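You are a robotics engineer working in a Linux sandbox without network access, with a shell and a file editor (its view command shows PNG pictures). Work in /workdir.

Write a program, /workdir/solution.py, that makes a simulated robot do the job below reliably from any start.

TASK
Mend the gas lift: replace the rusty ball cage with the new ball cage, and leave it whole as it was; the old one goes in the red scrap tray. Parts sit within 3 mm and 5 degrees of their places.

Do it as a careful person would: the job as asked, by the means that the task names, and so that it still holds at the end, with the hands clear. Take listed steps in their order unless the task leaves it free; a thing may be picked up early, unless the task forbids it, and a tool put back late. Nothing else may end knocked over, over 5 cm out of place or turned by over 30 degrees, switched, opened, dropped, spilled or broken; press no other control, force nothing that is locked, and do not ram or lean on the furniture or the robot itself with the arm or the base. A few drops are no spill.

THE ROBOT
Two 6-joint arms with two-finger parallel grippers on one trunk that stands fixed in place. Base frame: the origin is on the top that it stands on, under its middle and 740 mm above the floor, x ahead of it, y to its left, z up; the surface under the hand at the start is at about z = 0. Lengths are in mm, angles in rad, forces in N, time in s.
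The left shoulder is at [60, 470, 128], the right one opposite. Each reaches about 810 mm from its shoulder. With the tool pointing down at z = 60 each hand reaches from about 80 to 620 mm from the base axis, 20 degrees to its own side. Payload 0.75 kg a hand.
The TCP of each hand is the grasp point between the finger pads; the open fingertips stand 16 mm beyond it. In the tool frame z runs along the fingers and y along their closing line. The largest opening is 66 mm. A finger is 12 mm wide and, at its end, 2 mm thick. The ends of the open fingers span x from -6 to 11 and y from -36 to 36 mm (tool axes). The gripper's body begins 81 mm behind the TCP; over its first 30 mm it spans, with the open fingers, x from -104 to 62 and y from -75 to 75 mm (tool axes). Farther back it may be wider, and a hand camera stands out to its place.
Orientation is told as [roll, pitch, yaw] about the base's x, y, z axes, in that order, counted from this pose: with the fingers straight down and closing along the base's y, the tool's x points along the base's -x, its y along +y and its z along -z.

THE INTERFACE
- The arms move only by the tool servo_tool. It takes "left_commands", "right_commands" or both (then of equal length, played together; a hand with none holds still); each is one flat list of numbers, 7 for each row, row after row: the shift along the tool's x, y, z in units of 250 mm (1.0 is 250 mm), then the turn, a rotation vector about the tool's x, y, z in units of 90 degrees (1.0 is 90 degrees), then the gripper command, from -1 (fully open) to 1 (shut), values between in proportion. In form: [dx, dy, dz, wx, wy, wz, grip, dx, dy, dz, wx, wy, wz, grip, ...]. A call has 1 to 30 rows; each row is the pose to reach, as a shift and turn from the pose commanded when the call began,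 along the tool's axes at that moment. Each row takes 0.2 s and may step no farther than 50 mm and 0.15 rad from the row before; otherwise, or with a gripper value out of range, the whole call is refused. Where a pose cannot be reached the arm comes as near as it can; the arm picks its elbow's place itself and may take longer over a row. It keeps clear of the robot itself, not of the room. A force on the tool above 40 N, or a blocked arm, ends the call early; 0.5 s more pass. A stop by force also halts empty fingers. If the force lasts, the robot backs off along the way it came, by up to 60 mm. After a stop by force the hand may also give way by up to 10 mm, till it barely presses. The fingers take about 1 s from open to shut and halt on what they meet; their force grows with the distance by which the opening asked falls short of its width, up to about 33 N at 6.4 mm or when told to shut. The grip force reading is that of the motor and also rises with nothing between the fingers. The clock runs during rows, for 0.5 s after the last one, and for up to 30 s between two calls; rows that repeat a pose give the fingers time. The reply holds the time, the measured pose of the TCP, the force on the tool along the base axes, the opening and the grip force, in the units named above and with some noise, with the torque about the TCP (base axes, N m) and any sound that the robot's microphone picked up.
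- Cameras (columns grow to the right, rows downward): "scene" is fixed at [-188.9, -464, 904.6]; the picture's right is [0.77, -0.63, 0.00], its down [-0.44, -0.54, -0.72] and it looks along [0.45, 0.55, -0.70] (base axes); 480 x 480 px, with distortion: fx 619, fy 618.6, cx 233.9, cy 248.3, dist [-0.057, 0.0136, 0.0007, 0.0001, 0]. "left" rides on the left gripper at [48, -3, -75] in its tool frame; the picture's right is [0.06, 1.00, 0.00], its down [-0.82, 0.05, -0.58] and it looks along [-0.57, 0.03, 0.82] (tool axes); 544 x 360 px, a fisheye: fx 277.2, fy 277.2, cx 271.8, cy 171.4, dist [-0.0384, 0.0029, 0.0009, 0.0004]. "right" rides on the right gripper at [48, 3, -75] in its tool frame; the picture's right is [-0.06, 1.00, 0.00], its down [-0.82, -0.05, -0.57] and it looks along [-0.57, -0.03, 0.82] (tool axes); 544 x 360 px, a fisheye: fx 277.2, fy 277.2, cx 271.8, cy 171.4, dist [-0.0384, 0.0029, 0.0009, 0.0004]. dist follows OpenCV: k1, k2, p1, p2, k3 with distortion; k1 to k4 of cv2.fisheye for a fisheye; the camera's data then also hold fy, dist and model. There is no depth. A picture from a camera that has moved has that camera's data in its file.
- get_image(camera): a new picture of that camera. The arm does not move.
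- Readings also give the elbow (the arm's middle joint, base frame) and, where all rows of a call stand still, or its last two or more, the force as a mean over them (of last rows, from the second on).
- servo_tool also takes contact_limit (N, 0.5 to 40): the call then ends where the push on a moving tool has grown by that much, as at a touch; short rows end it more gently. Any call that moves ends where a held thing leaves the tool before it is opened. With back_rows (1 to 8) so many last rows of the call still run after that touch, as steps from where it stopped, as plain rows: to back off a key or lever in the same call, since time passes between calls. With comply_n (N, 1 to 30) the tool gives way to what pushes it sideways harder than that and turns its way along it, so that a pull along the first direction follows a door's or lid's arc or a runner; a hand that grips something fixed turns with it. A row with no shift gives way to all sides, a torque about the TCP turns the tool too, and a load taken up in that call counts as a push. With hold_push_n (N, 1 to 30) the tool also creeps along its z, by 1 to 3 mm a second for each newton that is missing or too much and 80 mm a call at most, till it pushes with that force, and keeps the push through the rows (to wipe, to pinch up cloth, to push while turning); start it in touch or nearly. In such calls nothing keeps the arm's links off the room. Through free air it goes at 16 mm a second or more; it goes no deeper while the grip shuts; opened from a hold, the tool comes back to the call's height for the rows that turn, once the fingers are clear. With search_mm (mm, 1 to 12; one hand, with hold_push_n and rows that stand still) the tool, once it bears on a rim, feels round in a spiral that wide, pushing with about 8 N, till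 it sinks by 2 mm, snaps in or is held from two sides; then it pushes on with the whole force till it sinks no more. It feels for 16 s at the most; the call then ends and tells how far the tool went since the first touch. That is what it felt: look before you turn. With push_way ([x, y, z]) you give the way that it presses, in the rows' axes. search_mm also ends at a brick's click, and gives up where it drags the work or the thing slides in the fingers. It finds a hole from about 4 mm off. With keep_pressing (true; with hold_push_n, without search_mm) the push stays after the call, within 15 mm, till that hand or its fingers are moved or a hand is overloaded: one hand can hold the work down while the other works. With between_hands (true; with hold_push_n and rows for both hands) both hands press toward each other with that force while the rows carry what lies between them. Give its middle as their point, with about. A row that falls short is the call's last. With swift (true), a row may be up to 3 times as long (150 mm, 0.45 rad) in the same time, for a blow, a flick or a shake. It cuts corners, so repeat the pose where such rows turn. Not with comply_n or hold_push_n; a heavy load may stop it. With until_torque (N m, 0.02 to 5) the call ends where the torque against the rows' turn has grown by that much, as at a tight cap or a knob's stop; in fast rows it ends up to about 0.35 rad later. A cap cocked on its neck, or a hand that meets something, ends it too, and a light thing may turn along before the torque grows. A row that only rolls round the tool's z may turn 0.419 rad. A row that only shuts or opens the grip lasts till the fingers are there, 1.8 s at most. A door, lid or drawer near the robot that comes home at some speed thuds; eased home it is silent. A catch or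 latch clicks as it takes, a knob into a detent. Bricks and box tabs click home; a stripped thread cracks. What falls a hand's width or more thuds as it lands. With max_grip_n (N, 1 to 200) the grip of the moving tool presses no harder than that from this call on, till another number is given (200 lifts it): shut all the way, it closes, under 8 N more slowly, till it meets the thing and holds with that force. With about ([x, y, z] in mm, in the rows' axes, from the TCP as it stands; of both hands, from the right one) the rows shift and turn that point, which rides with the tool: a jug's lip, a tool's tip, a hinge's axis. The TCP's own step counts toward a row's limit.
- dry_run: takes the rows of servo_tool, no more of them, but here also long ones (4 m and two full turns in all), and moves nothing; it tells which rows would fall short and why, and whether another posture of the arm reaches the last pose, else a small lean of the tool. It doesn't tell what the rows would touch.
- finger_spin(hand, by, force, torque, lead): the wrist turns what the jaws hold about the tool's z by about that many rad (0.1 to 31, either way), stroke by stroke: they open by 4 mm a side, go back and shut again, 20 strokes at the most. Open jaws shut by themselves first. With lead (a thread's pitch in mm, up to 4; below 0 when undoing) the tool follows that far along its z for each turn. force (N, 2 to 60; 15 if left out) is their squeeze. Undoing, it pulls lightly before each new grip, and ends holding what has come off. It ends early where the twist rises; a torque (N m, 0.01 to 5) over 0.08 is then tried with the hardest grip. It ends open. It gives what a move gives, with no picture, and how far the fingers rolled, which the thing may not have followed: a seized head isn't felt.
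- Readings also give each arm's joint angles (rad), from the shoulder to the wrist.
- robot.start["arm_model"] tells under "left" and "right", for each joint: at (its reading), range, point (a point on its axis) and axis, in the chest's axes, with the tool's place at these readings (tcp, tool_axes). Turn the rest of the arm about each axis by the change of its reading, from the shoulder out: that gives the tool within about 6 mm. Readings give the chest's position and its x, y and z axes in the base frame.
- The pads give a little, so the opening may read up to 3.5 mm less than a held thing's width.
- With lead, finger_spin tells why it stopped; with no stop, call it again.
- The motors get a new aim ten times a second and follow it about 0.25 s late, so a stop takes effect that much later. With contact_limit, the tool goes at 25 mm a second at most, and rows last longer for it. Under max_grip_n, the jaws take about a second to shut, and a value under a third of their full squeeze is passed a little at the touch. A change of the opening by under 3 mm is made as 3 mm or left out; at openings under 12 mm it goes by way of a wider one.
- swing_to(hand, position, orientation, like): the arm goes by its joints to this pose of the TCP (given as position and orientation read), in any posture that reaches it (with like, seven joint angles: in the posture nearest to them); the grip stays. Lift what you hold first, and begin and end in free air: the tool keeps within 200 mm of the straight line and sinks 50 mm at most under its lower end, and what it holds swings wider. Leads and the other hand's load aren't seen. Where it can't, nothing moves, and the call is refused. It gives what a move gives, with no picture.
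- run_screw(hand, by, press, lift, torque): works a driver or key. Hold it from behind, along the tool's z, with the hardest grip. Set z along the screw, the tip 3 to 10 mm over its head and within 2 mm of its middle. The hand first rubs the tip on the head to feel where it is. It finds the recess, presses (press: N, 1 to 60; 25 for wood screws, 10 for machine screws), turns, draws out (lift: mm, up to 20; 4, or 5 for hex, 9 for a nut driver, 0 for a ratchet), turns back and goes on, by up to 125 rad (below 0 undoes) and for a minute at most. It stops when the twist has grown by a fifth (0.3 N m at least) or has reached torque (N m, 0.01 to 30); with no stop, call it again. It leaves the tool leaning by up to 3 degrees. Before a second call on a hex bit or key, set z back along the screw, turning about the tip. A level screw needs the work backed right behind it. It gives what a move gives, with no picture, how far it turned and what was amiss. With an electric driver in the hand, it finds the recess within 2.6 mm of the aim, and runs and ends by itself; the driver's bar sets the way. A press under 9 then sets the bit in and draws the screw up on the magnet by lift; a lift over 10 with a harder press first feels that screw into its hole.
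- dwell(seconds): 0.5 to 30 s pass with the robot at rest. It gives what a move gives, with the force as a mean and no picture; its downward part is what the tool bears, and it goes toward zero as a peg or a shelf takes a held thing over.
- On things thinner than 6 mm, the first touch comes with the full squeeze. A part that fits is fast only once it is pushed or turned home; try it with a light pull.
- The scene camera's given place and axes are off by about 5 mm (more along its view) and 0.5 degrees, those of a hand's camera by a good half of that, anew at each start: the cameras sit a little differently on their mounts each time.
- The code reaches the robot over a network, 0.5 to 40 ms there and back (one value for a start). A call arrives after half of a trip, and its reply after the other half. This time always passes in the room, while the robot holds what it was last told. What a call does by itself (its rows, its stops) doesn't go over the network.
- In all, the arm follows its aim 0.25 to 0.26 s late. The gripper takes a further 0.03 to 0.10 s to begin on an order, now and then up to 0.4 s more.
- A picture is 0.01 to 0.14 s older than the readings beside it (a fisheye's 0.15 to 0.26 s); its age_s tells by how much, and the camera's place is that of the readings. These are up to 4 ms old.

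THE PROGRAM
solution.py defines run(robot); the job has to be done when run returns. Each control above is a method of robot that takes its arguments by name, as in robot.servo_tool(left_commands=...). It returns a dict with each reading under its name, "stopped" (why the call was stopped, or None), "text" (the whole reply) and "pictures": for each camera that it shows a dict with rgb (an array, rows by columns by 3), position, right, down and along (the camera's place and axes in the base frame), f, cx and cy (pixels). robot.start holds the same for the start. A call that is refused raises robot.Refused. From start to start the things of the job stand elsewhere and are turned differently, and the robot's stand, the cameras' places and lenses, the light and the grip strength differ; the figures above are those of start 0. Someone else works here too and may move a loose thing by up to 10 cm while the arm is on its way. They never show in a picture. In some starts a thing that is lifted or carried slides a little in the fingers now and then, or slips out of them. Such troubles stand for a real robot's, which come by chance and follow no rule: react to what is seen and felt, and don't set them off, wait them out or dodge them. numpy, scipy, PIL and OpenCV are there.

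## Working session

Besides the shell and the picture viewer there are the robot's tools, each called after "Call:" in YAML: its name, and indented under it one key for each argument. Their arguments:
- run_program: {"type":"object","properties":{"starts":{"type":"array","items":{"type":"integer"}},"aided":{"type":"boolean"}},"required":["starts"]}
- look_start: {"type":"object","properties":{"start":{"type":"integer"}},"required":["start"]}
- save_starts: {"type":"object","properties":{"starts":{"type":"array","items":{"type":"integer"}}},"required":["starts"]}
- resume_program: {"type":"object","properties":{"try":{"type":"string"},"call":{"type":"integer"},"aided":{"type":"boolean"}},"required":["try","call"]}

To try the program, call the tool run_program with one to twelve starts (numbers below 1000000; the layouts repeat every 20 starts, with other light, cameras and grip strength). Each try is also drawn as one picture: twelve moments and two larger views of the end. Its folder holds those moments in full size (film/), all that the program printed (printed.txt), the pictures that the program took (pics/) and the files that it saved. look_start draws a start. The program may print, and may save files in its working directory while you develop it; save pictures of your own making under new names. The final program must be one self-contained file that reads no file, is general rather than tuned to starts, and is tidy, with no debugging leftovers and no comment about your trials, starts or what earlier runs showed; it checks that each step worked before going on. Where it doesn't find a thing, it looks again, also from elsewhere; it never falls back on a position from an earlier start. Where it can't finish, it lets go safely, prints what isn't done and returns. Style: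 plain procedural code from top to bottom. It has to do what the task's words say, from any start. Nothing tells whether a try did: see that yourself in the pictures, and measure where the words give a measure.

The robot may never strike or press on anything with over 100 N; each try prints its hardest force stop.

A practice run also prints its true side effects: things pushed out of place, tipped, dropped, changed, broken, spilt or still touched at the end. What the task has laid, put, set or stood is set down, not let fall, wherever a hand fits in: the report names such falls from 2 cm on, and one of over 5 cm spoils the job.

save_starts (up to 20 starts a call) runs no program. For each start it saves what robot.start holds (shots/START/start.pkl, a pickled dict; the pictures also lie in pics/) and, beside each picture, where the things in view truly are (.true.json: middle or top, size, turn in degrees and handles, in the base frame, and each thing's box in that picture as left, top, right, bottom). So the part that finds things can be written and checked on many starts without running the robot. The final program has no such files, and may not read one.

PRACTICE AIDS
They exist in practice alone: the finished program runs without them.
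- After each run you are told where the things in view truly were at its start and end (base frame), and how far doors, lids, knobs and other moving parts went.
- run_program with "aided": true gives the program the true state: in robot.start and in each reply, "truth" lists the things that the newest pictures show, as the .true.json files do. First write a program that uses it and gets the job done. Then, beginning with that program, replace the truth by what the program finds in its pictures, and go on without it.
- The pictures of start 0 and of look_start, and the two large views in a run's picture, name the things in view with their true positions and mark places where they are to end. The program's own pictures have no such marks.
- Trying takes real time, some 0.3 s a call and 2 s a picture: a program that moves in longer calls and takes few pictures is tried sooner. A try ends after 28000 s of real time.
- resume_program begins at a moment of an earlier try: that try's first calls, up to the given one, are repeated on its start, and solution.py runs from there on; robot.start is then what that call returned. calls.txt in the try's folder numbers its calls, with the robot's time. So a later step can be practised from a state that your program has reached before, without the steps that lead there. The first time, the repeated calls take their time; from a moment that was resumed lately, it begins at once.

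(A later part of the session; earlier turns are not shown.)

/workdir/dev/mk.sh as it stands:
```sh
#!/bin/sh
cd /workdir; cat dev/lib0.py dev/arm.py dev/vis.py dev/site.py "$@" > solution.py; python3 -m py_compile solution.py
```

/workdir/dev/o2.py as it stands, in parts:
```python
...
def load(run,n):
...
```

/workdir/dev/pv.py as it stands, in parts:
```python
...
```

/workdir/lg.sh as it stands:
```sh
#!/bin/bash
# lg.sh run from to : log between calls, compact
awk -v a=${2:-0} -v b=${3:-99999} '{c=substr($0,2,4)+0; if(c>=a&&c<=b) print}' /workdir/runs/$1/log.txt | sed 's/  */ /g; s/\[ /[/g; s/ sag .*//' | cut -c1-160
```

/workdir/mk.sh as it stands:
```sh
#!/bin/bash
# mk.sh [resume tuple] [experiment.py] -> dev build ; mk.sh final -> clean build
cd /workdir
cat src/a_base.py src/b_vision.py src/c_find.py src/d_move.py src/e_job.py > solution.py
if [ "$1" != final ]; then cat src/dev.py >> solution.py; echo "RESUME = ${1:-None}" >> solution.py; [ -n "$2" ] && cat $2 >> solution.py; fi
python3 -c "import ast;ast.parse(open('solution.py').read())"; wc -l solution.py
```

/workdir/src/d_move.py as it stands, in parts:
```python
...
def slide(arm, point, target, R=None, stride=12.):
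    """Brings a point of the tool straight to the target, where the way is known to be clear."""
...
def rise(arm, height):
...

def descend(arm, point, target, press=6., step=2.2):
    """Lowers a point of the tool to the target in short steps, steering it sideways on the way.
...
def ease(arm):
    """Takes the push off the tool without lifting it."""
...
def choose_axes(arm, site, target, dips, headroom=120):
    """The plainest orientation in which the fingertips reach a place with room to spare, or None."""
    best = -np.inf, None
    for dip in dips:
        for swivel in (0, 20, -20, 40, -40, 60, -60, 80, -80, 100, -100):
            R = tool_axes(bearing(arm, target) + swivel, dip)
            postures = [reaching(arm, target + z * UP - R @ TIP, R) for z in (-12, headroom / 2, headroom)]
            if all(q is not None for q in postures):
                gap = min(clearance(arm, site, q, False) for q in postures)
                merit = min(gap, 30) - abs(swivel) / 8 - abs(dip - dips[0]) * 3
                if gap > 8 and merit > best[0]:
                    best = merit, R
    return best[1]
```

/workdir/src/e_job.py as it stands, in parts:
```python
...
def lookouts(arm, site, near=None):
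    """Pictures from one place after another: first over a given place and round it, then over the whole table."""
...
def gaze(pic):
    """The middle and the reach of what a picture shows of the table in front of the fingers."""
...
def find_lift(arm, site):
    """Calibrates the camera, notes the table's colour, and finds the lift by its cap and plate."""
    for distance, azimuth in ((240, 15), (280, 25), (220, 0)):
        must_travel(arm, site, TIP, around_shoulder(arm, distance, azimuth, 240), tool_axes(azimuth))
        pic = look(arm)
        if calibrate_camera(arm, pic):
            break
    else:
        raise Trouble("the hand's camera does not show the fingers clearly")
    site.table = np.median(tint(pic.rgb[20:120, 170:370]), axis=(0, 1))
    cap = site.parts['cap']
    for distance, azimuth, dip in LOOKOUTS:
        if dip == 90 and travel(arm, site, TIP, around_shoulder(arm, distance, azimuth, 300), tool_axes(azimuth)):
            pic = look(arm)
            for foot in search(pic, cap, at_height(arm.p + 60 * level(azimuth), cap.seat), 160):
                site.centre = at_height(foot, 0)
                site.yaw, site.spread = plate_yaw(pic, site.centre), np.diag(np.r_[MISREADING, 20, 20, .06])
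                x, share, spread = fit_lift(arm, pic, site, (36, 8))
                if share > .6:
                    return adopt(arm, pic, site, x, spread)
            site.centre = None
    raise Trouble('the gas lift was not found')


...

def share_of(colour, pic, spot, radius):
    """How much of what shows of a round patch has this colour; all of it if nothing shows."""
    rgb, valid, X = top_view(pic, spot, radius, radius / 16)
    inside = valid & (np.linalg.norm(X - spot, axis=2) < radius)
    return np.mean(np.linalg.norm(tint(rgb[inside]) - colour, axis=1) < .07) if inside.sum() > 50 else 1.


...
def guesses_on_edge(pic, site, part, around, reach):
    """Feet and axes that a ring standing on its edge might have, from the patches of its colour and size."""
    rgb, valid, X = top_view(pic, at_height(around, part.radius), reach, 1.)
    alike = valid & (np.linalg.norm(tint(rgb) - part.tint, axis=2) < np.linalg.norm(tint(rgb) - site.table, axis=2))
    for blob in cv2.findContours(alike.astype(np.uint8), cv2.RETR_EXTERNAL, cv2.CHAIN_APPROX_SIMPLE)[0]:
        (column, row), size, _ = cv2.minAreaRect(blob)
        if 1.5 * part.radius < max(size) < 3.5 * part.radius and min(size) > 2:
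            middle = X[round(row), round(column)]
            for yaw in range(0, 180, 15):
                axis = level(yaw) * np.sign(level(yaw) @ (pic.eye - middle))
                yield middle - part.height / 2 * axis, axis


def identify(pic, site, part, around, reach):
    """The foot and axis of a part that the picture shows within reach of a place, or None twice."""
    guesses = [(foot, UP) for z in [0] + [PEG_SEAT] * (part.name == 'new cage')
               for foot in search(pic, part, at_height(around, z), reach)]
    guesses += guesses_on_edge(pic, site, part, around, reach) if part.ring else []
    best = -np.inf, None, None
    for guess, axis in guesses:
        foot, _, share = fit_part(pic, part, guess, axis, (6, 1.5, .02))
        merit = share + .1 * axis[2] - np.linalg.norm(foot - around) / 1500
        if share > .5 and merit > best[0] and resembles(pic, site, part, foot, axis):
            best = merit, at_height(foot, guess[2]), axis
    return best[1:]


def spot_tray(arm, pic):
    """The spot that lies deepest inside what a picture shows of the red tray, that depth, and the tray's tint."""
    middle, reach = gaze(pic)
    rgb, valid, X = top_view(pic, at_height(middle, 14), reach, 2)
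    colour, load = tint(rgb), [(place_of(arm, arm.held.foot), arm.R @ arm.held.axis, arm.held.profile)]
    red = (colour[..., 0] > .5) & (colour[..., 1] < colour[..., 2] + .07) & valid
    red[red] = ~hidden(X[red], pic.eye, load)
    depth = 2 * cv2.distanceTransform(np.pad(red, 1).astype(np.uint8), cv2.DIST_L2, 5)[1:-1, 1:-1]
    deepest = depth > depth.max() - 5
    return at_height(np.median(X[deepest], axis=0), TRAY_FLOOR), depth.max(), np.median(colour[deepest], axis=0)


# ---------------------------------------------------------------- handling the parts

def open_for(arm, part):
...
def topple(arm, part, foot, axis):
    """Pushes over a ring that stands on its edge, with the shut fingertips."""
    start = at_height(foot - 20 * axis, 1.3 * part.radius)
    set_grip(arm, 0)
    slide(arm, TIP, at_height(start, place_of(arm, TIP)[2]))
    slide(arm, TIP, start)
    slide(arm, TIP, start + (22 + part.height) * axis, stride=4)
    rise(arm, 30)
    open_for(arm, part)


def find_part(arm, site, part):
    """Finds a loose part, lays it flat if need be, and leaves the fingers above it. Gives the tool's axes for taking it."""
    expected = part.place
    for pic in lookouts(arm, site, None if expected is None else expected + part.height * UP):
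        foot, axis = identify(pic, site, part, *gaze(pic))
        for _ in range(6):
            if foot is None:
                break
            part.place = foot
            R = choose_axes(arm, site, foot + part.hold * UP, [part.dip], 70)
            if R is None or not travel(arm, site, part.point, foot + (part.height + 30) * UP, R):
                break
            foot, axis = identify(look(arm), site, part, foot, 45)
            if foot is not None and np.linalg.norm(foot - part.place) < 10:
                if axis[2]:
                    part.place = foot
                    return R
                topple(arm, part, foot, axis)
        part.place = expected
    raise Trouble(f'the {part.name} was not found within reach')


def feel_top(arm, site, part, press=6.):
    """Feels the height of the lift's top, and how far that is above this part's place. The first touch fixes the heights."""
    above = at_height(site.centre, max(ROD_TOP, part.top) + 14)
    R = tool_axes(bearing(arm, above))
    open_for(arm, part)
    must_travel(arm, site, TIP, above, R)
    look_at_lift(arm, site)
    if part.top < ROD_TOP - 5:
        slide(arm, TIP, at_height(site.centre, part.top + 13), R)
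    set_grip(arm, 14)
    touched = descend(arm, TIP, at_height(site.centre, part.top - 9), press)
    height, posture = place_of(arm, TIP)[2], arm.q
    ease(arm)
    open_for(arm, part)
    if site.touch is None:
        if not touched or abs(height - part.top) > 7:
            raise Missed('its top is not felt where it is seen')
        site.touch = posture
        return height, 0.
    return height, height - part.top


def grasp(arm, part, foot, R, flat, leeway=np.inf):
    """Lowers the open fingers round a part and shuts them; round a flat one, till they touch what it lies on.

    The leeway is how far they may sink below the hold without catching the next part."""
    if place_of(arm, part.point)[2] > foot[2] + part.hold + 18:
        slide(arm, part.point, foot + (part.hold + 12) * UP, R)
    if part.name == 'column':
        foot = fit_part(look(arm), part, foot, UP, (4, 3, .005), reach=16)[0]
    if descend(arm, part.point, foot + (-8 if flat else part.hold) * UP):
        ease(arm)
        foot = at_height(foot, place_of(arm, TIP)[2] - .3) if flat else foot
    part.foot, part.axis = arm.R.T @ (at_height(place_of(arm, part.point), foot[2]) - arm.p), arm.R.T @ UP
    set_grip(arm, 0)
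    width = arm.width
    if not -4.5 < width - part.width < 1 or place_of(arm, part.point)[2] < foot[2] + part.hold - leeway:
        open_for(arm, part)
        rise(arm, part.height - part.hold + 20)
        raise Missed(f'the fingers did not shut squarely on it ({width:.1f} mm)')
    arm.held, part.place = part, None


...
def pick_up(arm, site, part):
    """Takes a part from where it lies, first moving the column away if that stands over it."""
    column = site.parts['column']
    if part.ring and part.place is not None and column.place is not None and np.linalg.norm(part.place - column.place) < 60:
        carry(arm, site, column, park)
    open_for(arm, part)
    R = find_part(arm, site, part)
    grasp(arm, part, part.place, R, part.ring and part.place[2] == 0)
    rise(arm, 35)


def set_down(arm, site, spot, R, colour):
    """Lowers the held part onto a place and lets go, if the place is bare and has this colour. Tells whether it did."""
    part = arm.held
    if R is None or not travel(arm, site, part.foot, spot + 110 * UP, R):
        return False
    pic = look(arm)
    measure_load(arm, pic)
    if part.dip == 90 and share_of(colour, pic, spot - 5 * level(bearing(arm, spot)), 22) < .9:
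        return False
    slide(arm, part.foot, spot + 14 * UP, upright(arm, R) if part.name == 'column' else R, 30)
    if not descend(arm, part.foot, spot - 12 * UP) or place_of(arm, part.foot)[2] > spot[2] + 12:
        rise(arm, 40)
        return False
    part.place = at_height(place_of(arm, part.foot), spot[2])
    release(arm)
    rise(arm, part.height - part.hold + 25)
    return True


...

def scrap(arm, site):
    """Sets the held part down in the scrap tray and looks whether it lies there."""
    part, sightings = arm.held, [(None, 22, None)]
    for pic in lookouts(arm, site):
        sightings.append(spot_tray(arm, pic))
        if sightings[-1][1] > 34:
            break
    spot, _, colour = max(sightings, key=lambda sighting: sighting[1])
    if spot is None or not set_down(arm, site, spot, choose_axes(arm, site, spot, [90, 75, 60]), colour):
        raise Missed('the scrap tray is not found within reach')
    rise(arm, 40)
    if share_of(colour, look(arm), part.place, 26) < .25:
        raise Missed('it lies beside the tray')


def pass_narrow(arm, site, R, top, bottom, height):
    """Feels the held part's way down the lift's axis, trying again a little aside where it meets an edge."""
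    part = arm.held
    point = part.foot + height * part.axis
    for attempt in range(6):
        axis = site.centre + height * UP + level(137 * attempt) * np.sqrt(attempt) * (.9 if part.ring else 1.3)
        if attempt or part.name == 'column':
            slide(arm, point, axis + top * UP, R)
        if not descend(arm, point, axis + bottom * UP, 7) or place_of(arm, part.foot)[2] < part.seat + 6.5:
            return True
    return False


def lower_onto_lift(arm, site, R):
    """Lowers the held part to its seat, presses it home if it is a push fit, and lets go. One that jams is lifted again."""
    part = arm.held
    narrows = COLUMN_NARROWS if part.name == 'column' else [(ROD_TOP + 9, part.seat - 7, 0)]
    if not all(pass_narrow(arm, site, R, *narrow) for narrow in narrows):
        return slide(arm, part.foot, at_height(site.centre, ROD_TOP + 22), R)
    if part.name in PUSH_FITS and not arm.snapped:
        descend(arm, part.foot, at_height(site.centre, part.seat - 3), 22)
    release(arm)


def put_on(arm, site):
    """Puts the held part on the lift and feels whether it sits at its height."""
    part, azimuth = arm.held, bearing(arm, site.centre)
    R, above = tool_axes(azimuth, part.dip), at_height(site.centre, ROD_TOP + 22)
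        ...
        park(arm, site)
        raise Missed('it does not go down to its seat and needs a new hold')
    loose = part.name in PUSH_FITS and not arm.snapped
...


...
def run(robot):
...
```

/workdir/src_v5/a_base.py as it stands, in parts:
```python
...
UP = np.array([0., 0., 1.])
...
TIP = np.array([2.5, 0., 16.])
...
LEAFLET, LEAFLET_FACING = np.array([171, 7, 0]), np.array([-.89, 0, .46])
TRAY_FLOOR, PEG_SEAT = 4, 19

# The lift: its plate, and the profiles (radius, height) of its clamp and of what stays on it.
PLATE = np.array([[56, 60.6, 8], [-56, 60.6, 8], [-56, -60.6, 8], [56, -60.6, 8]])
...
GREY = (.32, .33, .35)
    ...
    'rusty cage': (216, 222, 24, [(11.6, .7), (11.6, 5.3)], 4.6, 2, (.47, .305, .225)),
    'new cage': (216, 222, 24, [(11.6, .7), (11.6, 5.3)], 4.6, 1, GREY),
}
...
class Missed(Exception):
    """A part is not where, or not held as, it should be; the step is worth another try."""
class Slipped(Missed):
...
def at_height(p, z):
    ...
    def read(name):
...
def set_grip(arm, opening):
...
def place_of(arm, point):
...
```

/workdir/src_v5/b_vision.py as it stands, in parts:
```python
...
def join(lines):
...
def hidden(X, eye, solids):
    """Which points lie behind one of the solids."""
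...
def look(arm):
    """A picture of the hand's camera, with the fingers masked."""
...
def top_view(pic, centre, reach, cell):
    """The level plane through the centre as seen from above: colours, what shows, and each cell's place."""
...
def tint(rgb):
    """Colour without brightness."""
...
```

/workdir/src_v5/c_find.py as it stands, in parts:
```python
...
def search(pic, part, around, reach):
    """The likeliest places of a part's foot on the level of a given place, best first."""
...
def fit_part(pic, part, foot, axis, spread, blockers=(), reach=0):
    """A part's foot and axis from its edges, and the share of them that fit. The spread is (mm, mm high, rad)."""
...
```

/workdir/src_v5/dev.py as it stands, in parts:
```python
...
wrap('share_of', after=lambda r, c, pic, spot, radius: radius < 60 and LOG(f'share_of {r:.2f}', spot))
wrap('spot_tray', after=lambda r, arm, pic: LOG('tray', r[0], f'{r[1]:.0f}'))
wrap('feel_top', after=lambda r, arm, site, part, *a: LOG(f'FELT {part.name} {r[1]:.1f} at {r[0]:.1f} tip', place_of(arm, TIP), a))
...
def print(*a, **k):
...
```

```bash
cd /workdir && ./lg.sh 033_start17 266 296 | cut -c1-120; python3 dev/pv.py 033_start17 3 2.5 180,50,370,220 22 23 24 033_start16:$(grep -A8 "GRASPED new" runs/033_start16/log.txt | grep -o "look p[0-9]*" | head -1 | tr -dc 0-9) 033_start55:$(grep -A8 "GRASPED new" runs/033_start55/log.txt | grep -o "look p[0-9]*" | head -1 | tr -dc 0-9) 033_start18:$(grep -A8 "GRASPED new" runs/033_start18/log.txt | grep -o "look p[0-9]*" | head -1 | tr -dc 0-9)
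```

```text
[266 303.9] slide [180.8 76.4 32.0] miss [3.0 2.7 7.9] F [-3.3 -14.8 -3.2]
[266 303.9] descend [183.7 79.1 39.9] to [180.8 76.4 20.0] () F [-3.3 -14.8 -3.2]
[267 304.6] nudge [-2.1 -1.9 -2.2] -> [182.3 77.2 37.4] F [2.6 7.6 2.1] w 37.3
[268 305.4] nudge [-1.1 -0.5 -2.2] -> [180.9 76.4 35.1] F [2.8 7.5 2.5] w 37.3
[269 306.1] nudge [-0.1 -0.0 -2.2] -> [179.9 75.7 31.6] F [3.6 10.5 3.1] w 37.3
[270 306.9] nudge [0.6 0.5 -2.3] -> [179.9 76.3 30.6] F [1.7 8.5 2.8] w 37.3
[271 307.6] nudge [0.6 0.1 -2.3] -> [180.6 75.1 21.1] F [2.5 13.5 1.8] w 37.3
[272 308.3] nudge [0.1 0.9 -1.1] -> [180.8 75.0 21.0] F [-1.4 -4.7 -1.3] w 37.3
[273 309.3] nudge [-0.0 1.0 -0.6] -> [180.8 75.5 22.3] F [-2.0 -12.3 -3.0] w 37.3
[274 310.0] nudge [-0.0 0.6 -0.8] -> [180.8 75.9 22.7] F [-1.2 -7.1 -1.2] w 37.3
[275 310.7] nudge [-0.0 0.3 -1.2] -> [180.9 76.5 22.5] F [-1.5 -7.6 -0.5] w 37.3
[276 311.6] nudge [-0.1 -0.0 -1.0] -> [181.3 78.7 20.2] F [3.1 11.0 2.3] w 37.3
[276 311.6] descended False miss [0.6 2.3 0.2]
[277 312.9] grip 0 -> 21.9 tip [180.9 77.7 16.3] F [3.5 15.3 2.8]
[277 312.9] GRASPED new cage w 21.9 tip-foot [0.2 1.3 -2.7]
[278 314.7] slide [180.9 77.7 51.3] miss [0.8 -1.8 -2.1] F [-0.8 -1.9 -2.6]
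[279 319.3] travel True [298.8 -100.3 271.5] miss [-0.6 3.0 -3.0] [-0.1 0.1 0.3]
[280 319.3] look p023 tip [298.2 -97.3 269.8] w 21.9 [('new b', [285.0, -86.0, 279.0], 1)]
[280 319.3] fit_lift 0.67 moves tip by [-1.7 -0.2 -0.0] off [0.9 0.0 1.1 -6.7 -1.3 -0.3] [298.5 -100.2]
[280 319.3] fit_part new cage 0.48 [298.1 -96.2 269.5] d [1.6 1.4 1.0] tilt [-0.8 -0.6]
[280 319.3] fit_part new cage 0.66 [298.2 -96.3 270.1] d [1.7 1.3 1.5] tilt [-4.4 -2.2]
[280 319.3] load new cage [0.6 -0.7 15.7] [4.6 2.4]
[280 319.3] descend [298.2 -96.3 270.1] to [298.5 -100.2 209.0] (7,) F [1.0 2.5 0.2]
[281 320.2] nudge [0.3 -2.7 -2.2] -> [298.6 -99.5 267.2] F [6.3 10.5 7.6] w 21.9
[282 320.9] nudge [-0.0 -0.5 -2.2] -> [299.5 -100.3 266.7] F [5.1 7.0 6.1] w 21.9
[283 321.6] nudge [-0.6 0.1 -2.2] -> [298.8 -99.7 264.8] F [5.7 6.1 6.1] w 21.9
[284 322.3] nudge [-0.2 -0.4 -2.2] -> [298.8 -99.9 264.0] F [4.5 6.2 4.9] w 21.9
[285 323.1] nudge [-0.2 -0.2 -2.2] -> [298.7 -100.3 260.9] F [6.9 8.3 7.0] w 21.9
[286 323.8] nudge [-0.1 0.1 -2.2] -> [298.5 -99.9 256.4] F [8.1 9.8 6.6] w 21.9
[287 324.5] nudge [0.0 -0.2 -2.2] -> [298.6 -99.5 253.0] F [7.7 11.4 7.1] w 21.9
[288 325.4] nudge [-0.0 -0.5 -2.2] -> [298.5 -100.9 253.3] F [2.6 5.6 2.8] w 21.9
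[289 326.1] nudge [0.0 0.5 -2.3] -> [298.6 -100.2 251.8] F [5.3 8.0 5.6] w 21.9
[290 326.9] nudge [-0.1 0.0 -2.2] -> [298.6 -100.1 246.4] F [6.9 10.2 6.9] w 21.9
[291 327.6] nudge [-0.0 -0.0 -2.2] -> [298.4 -100.1 244.7] F [7.3 11.0 7.5] w 21.9
[292 328.3] nudge [0.1 -0.0 -2.2] -> [298.6 -100.4 244.1] F [6.9 10.1 6.8] w 21.9
[293 329.0] nudge [-0.0 0.2 -2.2] -> [298.5 -100.6 244.0] F [4.3 4.8 3.5] w 21.9
[294 329.7] nudge [0.0 0.3 -2.2] -> [298.6 -100.4 244.0] F [7.0 9.2 13.3] w 21.9
[294 329.7] descended True miss [0.0 -0.3 35.0]
[295 331.3] slide [297.9 -99.6 258.5] miss [-0.5 2.2 0.1] F [-0.6 -2.2 -3.3]
[295 331.3] descend [297.4 -97.3 258.6] to [297.9 -99.6 209.0] (7,) F [-0.6 -2.2 -3.3]
[296 332.0] nudge [0.3 -1.5 -2.2] -> [297.7 -99.2 255.6] F [6.6 9.6 6.4] w 21.9
```

View /workdir/v/out.png

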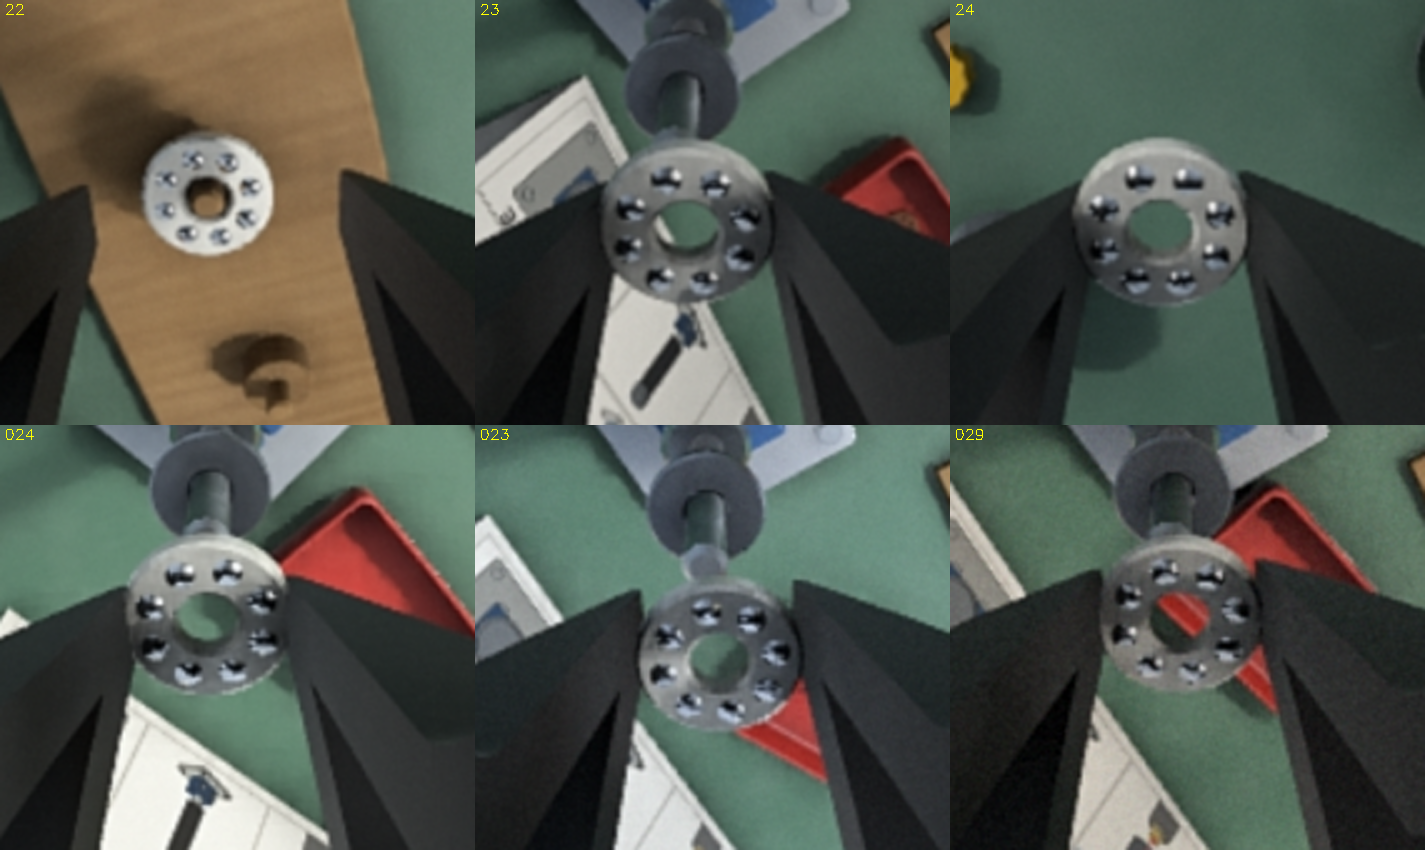

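```bash
cd /workdir && cat > /tmp/t7.py <<'EOF'
exec(open('/workdir/dev/o2.py').read())
import glob,re
from multiprocessing import Pool
def vec(s): return np.array([float(x) for x in s.split()])
def one(run):
    L=open(run+'/log.txt').read().split('\n')
    i=[k for k,l in enumerate(L) if 'GRASPED new' in l][0]
    j=i
    while 'identify' not in L[j]: j-=1
    foot=vec(re.search(r'identify [a-z ]+\[([^\]]*)\]',L[j]).group(1))
    while 'look p' not in L[j]: j-=1
    n=int(re.search(r'look p(\d+)',L[j]).group(1))
    arm,site,pic,truth=load(run.split('/')[-1],n); part=site.parts['new cage']
    f,a,s=fit_part(pic,part,foot,UP,(6,5,.02))
    tipz=vec(re.search(r'tip \[([^\]]*)\]',L[i-1]).group(1))[2]
    arm,site,pic,truth=load(run.split('/')[-1],n+1); part=arm.held
    tz=[t['centre'][2] for t in truth if 'new' in t['name']][0]-3
    depth=tz-place_of(arm,TIP)[2]
    k=i
    while '] load' not in L[k]: k+=1
    ld=vec(re.search(r'\[([^\]]*)\]',L[k][14:]).group(1))
    res=[]
    for dz in (0,3):
        f2,a2,s2=fit_part(pic,part,place_of(arm,part.foot)+dz*UP,arm.R@part.axis,(2,3,.03),reach=12)
        t=arm.R.T@(f2-arm.p); res.append(f'{16-t[2]:5.1f} x{t[0]:4.1f} ({s2:.2f})')
    return f"{run[-11:]} true depth {depth:5.1f} | assumed {19-tipz:5.1f} pegfit {f[2]-tipz:5.1f} load {16-ld[2]:5.1f} x{ld[0]:4.1f} | loose "+'  '.join(res)
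print('\n'.join(Pool(8).map(one,sorted(glob.glob('/workdir/runs/03[23]_start*')))))
EOF
python3 /tmp/t7.py
```

```text
multiprocessing.pool.RemoteTraceback: 
"""
Traceback (most recent call last):
  File "/tmp/t7.py", line 17, in one
    tz=[t['centre'][2] for t in truth if 'new' in t['name']][0]-3
       ~~~~~~~~~~~~~~~~~~~~~~~~~~~~~~~~~~~~~~~~~~~~~~~~~~~~~^^^
IndexError: list index out of range
"""

The above exception was the direct cause of the following exception:

Traceback (most recent call last):
  File "/tmp/t7.py", line 27, in <module>
    print('\n'.join(Pool(8).map(one,sorted(glob.glob('/workdir/runs/03[23]_start*')))))
                    ~~~~~~~~~~~^^^^^^^^^^^^^^^^^^^^^^^^^^^^^^^^^^^^^^^^^^^^^^^^^^^^^^
IndexError: list index out of range
```

```bash
cd /workdir && sed -i "s/    tz=\[t\['centre'\]\[2\] for t in truth if 'new' in t\['name'\]\]\[0\]-3/    tz=([t['centre'][2] for t in truth if 'new' in t['name']]+[np.nan])[0]-3/" /tmp/t7.py && python3 /tmp/t7.py
```

```text
032_start10 true depth  -0.2 | assumed  -1.2 pegfit   2.2 load  -1.1 x 1.0 | loose  -0.6 x 1.3 (0.62)    1.6 x 2.1 (0.68)
032_start11 true depth  -0.8 | assumed  -0.3 pegfit   2.7 load   0.1 x 1.7 | loose   0.6 x 2.0 (0.67)    1.0 x 2.2 (0.70)
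032_start12 true depth   1.1 | assumed  -0.2 pegfit   3.2 load  -0.5 x 2.6 | loose   1.2 x 3.6 (0.69)    2.2 x 4.1 (0.74)
032_start13 true depth  -0.2 | assumed  -0.4 pegfit   1.7 load  -0.2 x 1.7 | loose   0.9 x 2.3 (0.77)    1.4 x 2.6 (0.80)
032_start14 true depth  -0.6 | assumed  -0.4 pegfit   1.2 load  -0.2 x 2.1 | loose   0.3 x 2.4 (0.79)    0.8 x 2.7 (0.75)
032_start15 true depth   0.2 | assumed  -0.1 pegfit   0.8 load   0.4 x 2.3 | loose   1.2 x 2.7 (0.64)    1.5 x 2.8 (0.64)
/032_start3 true depth  -1.8 | assumed  -0.7 pegfit   0.2 load  -0.7 x 1.7 | loose  -0.4 x 1.9 (0.78)   -0.1 x 2.0 (0.78)
/032_start4 true depth  -1.3 | assumed  -1.4 pegfit   3.4 load  -1.2 x 6.2 | loose  -2.1 x 6.2 (0.48)    0.4 x 7.0 (0.49)
/032_start6 true depth   1.1 | assumed  -0.7 pegfit   2.7 load   0.9 x 1.9 | loose   1.6 x 2.5 (0.52)    1.5 x 2.2 (0.62)
/032_start7 true depth  -1.6 | assumed  -0.8 pegfit   2.4 load  -1.0 x 2.0 | loose  -0.0 x 2.9 (0.54)    0.9 x 3.2 (0.55)
/032_start8 true depth  -3.7 | assumed  -0.6 pegfit  -0.5 load  -1.5 x 0.7 | loose  -2.0 x 0.4 (0.71)   -1.5 x 0.6 (0.69)
/032_start9 true depth   0.5 | assumed  -0.6 pegfit   3.5 load  -0.5 x 2.0 | loose  -0.1 x 2.2 (0.64)    1.3 x 2.8 (0.60)
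033_start12 true depth   nan | assumed  -0.5 pegfit   2.0 load  -0.8 x 1.6 | loose   1.6 x 2.9 (0.86)    1.8 x 3.0 (0.82)
033_start16 true depth  -1.4 | assumed   0.0 pegfit   2.4 load  -0.4 x 2.8 | loose  -1.6 x 2.7 (0.51)    0.9 x 3.4 (0.57)
033_start17 true depth   6.2 | assumed   2.7 pegfit   7.2 load   0.3 x 0.6 | loose   3.4 x 2.4 (0.59)    4.3 x 2.9 (0.62)
033_start18 true depth   2.2 | assumed   2.5 pegfit   3.4 load   0.6 x 0.3 | loose   2.1 x 1.1 (0.64)    2.4 x 1.3 (0.65)
033_start19 true depth   0.3 | assumed   1.5 pegfit   3.6 load  -0.1 x 1.8 | loose   0.5 x 1.5 (0.48)    2.4 x 2.2 (0.57)
033_start33 true depth   1.4 | assumed   1.0 pegfit   3.5 load  -0.6 x 0.1 | loose   0.7 x 0.8 (0.68)    1.3 x 1.1 (0.62)
033_start35 true depth   0.5 | assumed  -0.1 pegfit   2.3 load   0.2 x 0.8 | loose   1.2 x 1.4 (0.75)    1.4 x 1.5 (0.73)
033_start48 true depth   0.1 | assumed   1.8 pegfit   2.6 load  -0.4 x 0.1 | loose   0.3 x 0.4 (0.66)    0.5 x 0.5 (0.67)
033_start50 true depth   2.8 | assumed   1.1 pegfit   4.7 load   1.5 x 0.1 | loose   3.7 x 1.3 (0.72)    4.3 x 1.6 (0.71)
033_start55 true depth   5.3 | assumed   3.9 pegfit   5.8 load   5.1 x-0.2 | loose   5.9 x-0.1 (0.67)    6.4 x 0.2 (0.72)
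033_start71 true depth   0.8 | assumed   0.2 pegfit   3.5 load   0.9 x-0.3 | loose   1.9 x 0.3 (0.74)    2.6 x 0.8 (0.69)
033_start93 true depth  -0.6 | assumed  -0.7 pegfit   1.8 load  -0.4 x 1.4 | loose   0.6 x 2.0 (0.73)    1.4 x 2.4 (0.78)
```

```bash
cd /workdir && python3 - <<'EOF'
def sub(p,a,b):
    s=open(p).read(); assert s.count(a)==1,(a,s.count(a)); open(p,'w').write(s.replace(a,b))
E='src/e_job.py'
sub('src/d_move.py',"abs(dip - dips[0]) * 3","2 * abs(dip - dips[0])")
sub('src/a_base.py',"(11.6, 5.3)], 4.6, 1, GREY)","(11.6, 5.3)], 4.6, 2, GREY)")
sub('src/a_base.py',"TRAY_FLOOR, PEG_SEAT = 4, 19\n","TRAY_FLOOR, PEG_SEAT = 4, 19\nTRAY_RED = np.array([.61, .205, .185]), .125\n")
sub(E,"site.table = np.median(tint(pic.rgb[20:120, 170:370]), axis=(0, 1))","site.table = np.median(tint(pic.rgb[20:120, 170:370]), axis=(0, 1)), .07")
sub(E,'''def share_of(colour, pic, spot, radius):''','''def has_colour(rgb, colour):
    """A colour is a tint and how far from it a pixel may be."""
    return np.linalg.norm(tint(rgb) - colour[0], axis=-1) < colour[1]


def share_of(colour, pic, spot, radius):''')
sub(E,"np.mean(np.linalg.norm(tint(rgb[inside]) - colour, axis=1) < .07)","np.mean(has_colour(rgb[inside], colour))")
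sub(E,"np.linalg.norm(tint(rgb) - site.table, axis=2))","np.linalg.norm(tint(rgb) - site.table[0], axis=2))")
sub(E,"fit_part(pic, part, guess, axis, (6, 1.5, .02))","fit_part(pic, part, guess, axis, (6, 1.5 if part.ring else 6, .02))")
sub(E,"best = merit, at_height(foot, guess[2]), axis","best = merit, at_height(foot, guess[2]) if part.ring else foot, axis")
s=open(E).read()
old=s[s.index("def spot_tray("):s.index("# ---------------------------------------------------------------- handling")]
sub(E,old,'''def spot_tray(arm, pic):
    """The spot that lies deepest inside what a picture shows of the red tray, and that depth."""
    middle, reach = gaze(pic)
    rgb, valid, X = top_view(pic, at_height(middle, 14), reach, 2)
    red = has_colour(rgb, TRAY_RED) & valid
    red[red] = ~hidden(X[red], pic.eye, [(place_of(arm, arm.held.foot), arm.R @ arm.held.axis, arm.held.profile)])
    depth = 2 * cv2.distanceTransform(np.pad(red, 1).astype(np.uint8), cv2.DIST_L2, 5)[1:-1, 1:-1]
    return at_height(np.median(X[depth > depth.max() - 5], axis=0), TRAY_FLOOR), depth.max()


''')
old=s[s.index("def scrap("):s.index("def pass_narrow")]
sub(E,old,'''def scrap(arm, site):
    """Sets the held part down in the scrap tray and looks whether it lies there."""
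    part, spot, deepest = arm.held, None, 22
    for pic in lookouts(arm, site):
        seen, depth = spot_tray(arm, pic)
        if depth > deepest:
            spot, deepest = seen, depth
        if depth > 34:
            break
    if spot is None or not set_down(arm, site, spot, choose_axes(arm, site, spot, [90, 75, 60]), TRAY_RED):
        raise Missed('the scrap tray is not found within reach')
    rise(arm, 40)
    if share_of(TRAY_RED, look(arm), part.place, 26) < .25:
        raise Missed('it lies beside the tray')


''')
sub(E,"[part.dip], 70)","[part.dip, part.dip + 15, part.dip - 15], 70)")
sub(E,'''def feel_top(arm, site, part, press=6.):''','''def touch_top(arm, part, top, press=6.):
    """Lowers the nearly shut fingertips onto a part's top, either side of its hole. Gives their height and the posture."""
    set_grip(arm, 14)
    descend(arm, TIP, top - 9 * UP, press)
    height, posture = place_of(arm, TIP)[2], arm.q
    ease(arm)
    open_for(arm, part)
    return height, posture


def feel_top(arm, site, part, press=6.):''')
sub(E,'''    set_grip(arm, 14)
    touched = descend(arm, TIP, at_height(site.centre, part.top - 9), press)
    height, posture = place_of(arm, TIP)[2], arm.q
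    ease(arm)
    open_for(arm, part)
    if site.touch is None:
        if not touched or abs(height - part.top) > 7:''','''    height, posture = touch_top(arm, part, at_height(site.centre, part.top), press)
    if site.touch is None:
        if abs(height - part.top) > 7:''')
sub(E,'''foot + (-8 if flat else part.hold) * UP''','''foot + (-14 if flat else part.hold) * UP''')
sub(E,'''    part.foot, part.axis = arm.R.T @ (at_height(place_of(arm, part.point), foot[2]) - arm.p), arm.R.T @ UP
    set_grip(arm, 0)
''','''    set_grip(arm, 0)
    part.foot, part.axis = arm.R.T @ (at_height(place_of(arm, part.point), foot[2]) - arm.p), arm.R.T @ UP
''')
sub(E,'''    grasp(arm, part, part.place, R, part.ring and part.place[2] == 0)
''','''    foot, on_peg = part.place, part.place[2] == PEG_SEAT
    if on_peg:
        slide(arm, TIP, foot + (part.height + 13) * UP, R)
        foot = at_height(foot, touch_top(arm, part, foot + part.height * UP)[0] - part.height)
    grasp(arm, part, foot, R, part.ring and not on_peg)
''')
sub(E,"descend(arm, part.foot, spot - 12 * UP)","descend(arm, part.foot, spot - 16 * UP)")
sub(E,'''    try:
        lower_onto_lift(arm, site, R)
''','''    try:
        if R @ part.axis @ UP > np.cos(np.radians(10)):
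            lower_onto_lift(arm, site, R)
''')
sub(E,"raise Missed('it does not go down to its seat and needs a new hold')","raise Missed('it sits askew in the fingers or jams, and needs a new hold')")
EOF
grep -n "np.linalg.norm(part.place - column.place)" src/e_job.py; sed -i "s/wrap('spot_tray', after=lambda r, arm, pic: LOG('tray', r\[0\], f'{r\[1\]:.0f}'))/wrap('spot_tray', after=lambda r, arm, pic: LOG('tray', r[0], f'{r[1]:.0f}'))\nwrap('touch_top', after=lambda r, arm, part, top, *a: top[2] < 100 and LOG(f'FELT peg {r[0] - top[2]:.1f} at {r[0]:.1f} tip'))/" src/dev.py
cat > /tmp/t8.py <<'EOF'
exec(open('/workdir/dev/o2.py').read())
import glob,re
from multiprocessing import Pool
def one(run):
    L=open(run+'/log.txt').read().split('\n'); out=[]
    for i,l in enumerate(L):
        if 'share_of' in l and re.search(r'4\.0\]',l) or ' tray [' in l:
            j=i
            while 'look p' not in L[j]: j-=1
            n=int(re.search(r'look p(\d+)',L[j]).group(1))
            arm,site,pic,truth=load(run.split('/')[-1],n)
            spot=np.array([float(x) for x in re.search(r'\[([^\]]*)\]',l[14:]).group(1).split()])
            if ' tray [' in l:
                s,d=spot_tray(arm,pic); out.append(f"{l.split()[-1]}>{d:.0f}"+(f"(d{np.linalg.norm(s-spot):.0f})" if d>20 and np.linalg.norm(s-spot)>5 else ''))
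            else: out.append(f"S{share_of(TRAY_RED,pic,spot,22 if arm.held else 26):.2f}")
    return run[-11:]+' '+' '.join(out[:12])
print('\n'.join(Pool(8).map(one,sorted(glob.glob('/workdir/runs/03[23]_start*')))))
EOF
python3 /tmp/t8.py
```

```text
260:    if part.ring and part.place is not None and column.place is not None and np.linalg.norm(part.place - column.place) < 60:
032_start10 25>24 39>38(d6) S1.00
032_start11 47>47 S1.00
032_start12 22>22 46>46(d10) S1.00
032_start13 20>20 48>48 S1.00
032_start14 17>17 47>45 S1.00
032_start15 6>6 22>22 27>28 13>13 6>6 25>24 30>31 13>13 3>3 0>0 17>15 0>0
/032_start3 36>36 52>50 S1.00
/032_start4 24>24 50>50 S1.00
/032_start6 20>18 37>37 S1.00
/032_start7 16>16 47>47 S1.00
/032_start8 37>37 S1.00
/032_start9 23>22 36>33 45>46(d7) S1.00
033_start12 23>23 46>44 S1.00 S0.80
033_start16 20>14 26>26 48>48(d9) S1.00 S0.80
033_start17 12>12 46>46 S1.00 S0.80
033_start18 14>14 46>42(d7) S1.00 S0.81
033_start19 11>11 44>39(d7) S1.00 S0.81
033_start33 16>15 48>48 S1.00 S0.79
033_start35 3>3 33>32 32>32 14>12 0>0 0>0 18>18 0>0 4>4 0>0 S1.00 S0.73
033_start48 28>28 47>46(d12) S1.00 S0.80
033_start50 29>29 41>40 S1.00 28>28 43>39(d6) S1.00 27>27 43>40(d6) S1.00 28>28 39>38(d7) S1.00
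033_start55 4>4 34>34 S1.00 S0.77
033_start71 48>48 S1.00 S0.80
033_start93 18>17 48>48 S1.00 S0.80
```

```bash
cd /workdir && ./mk.sh
```

```text
1209 solution.py
```

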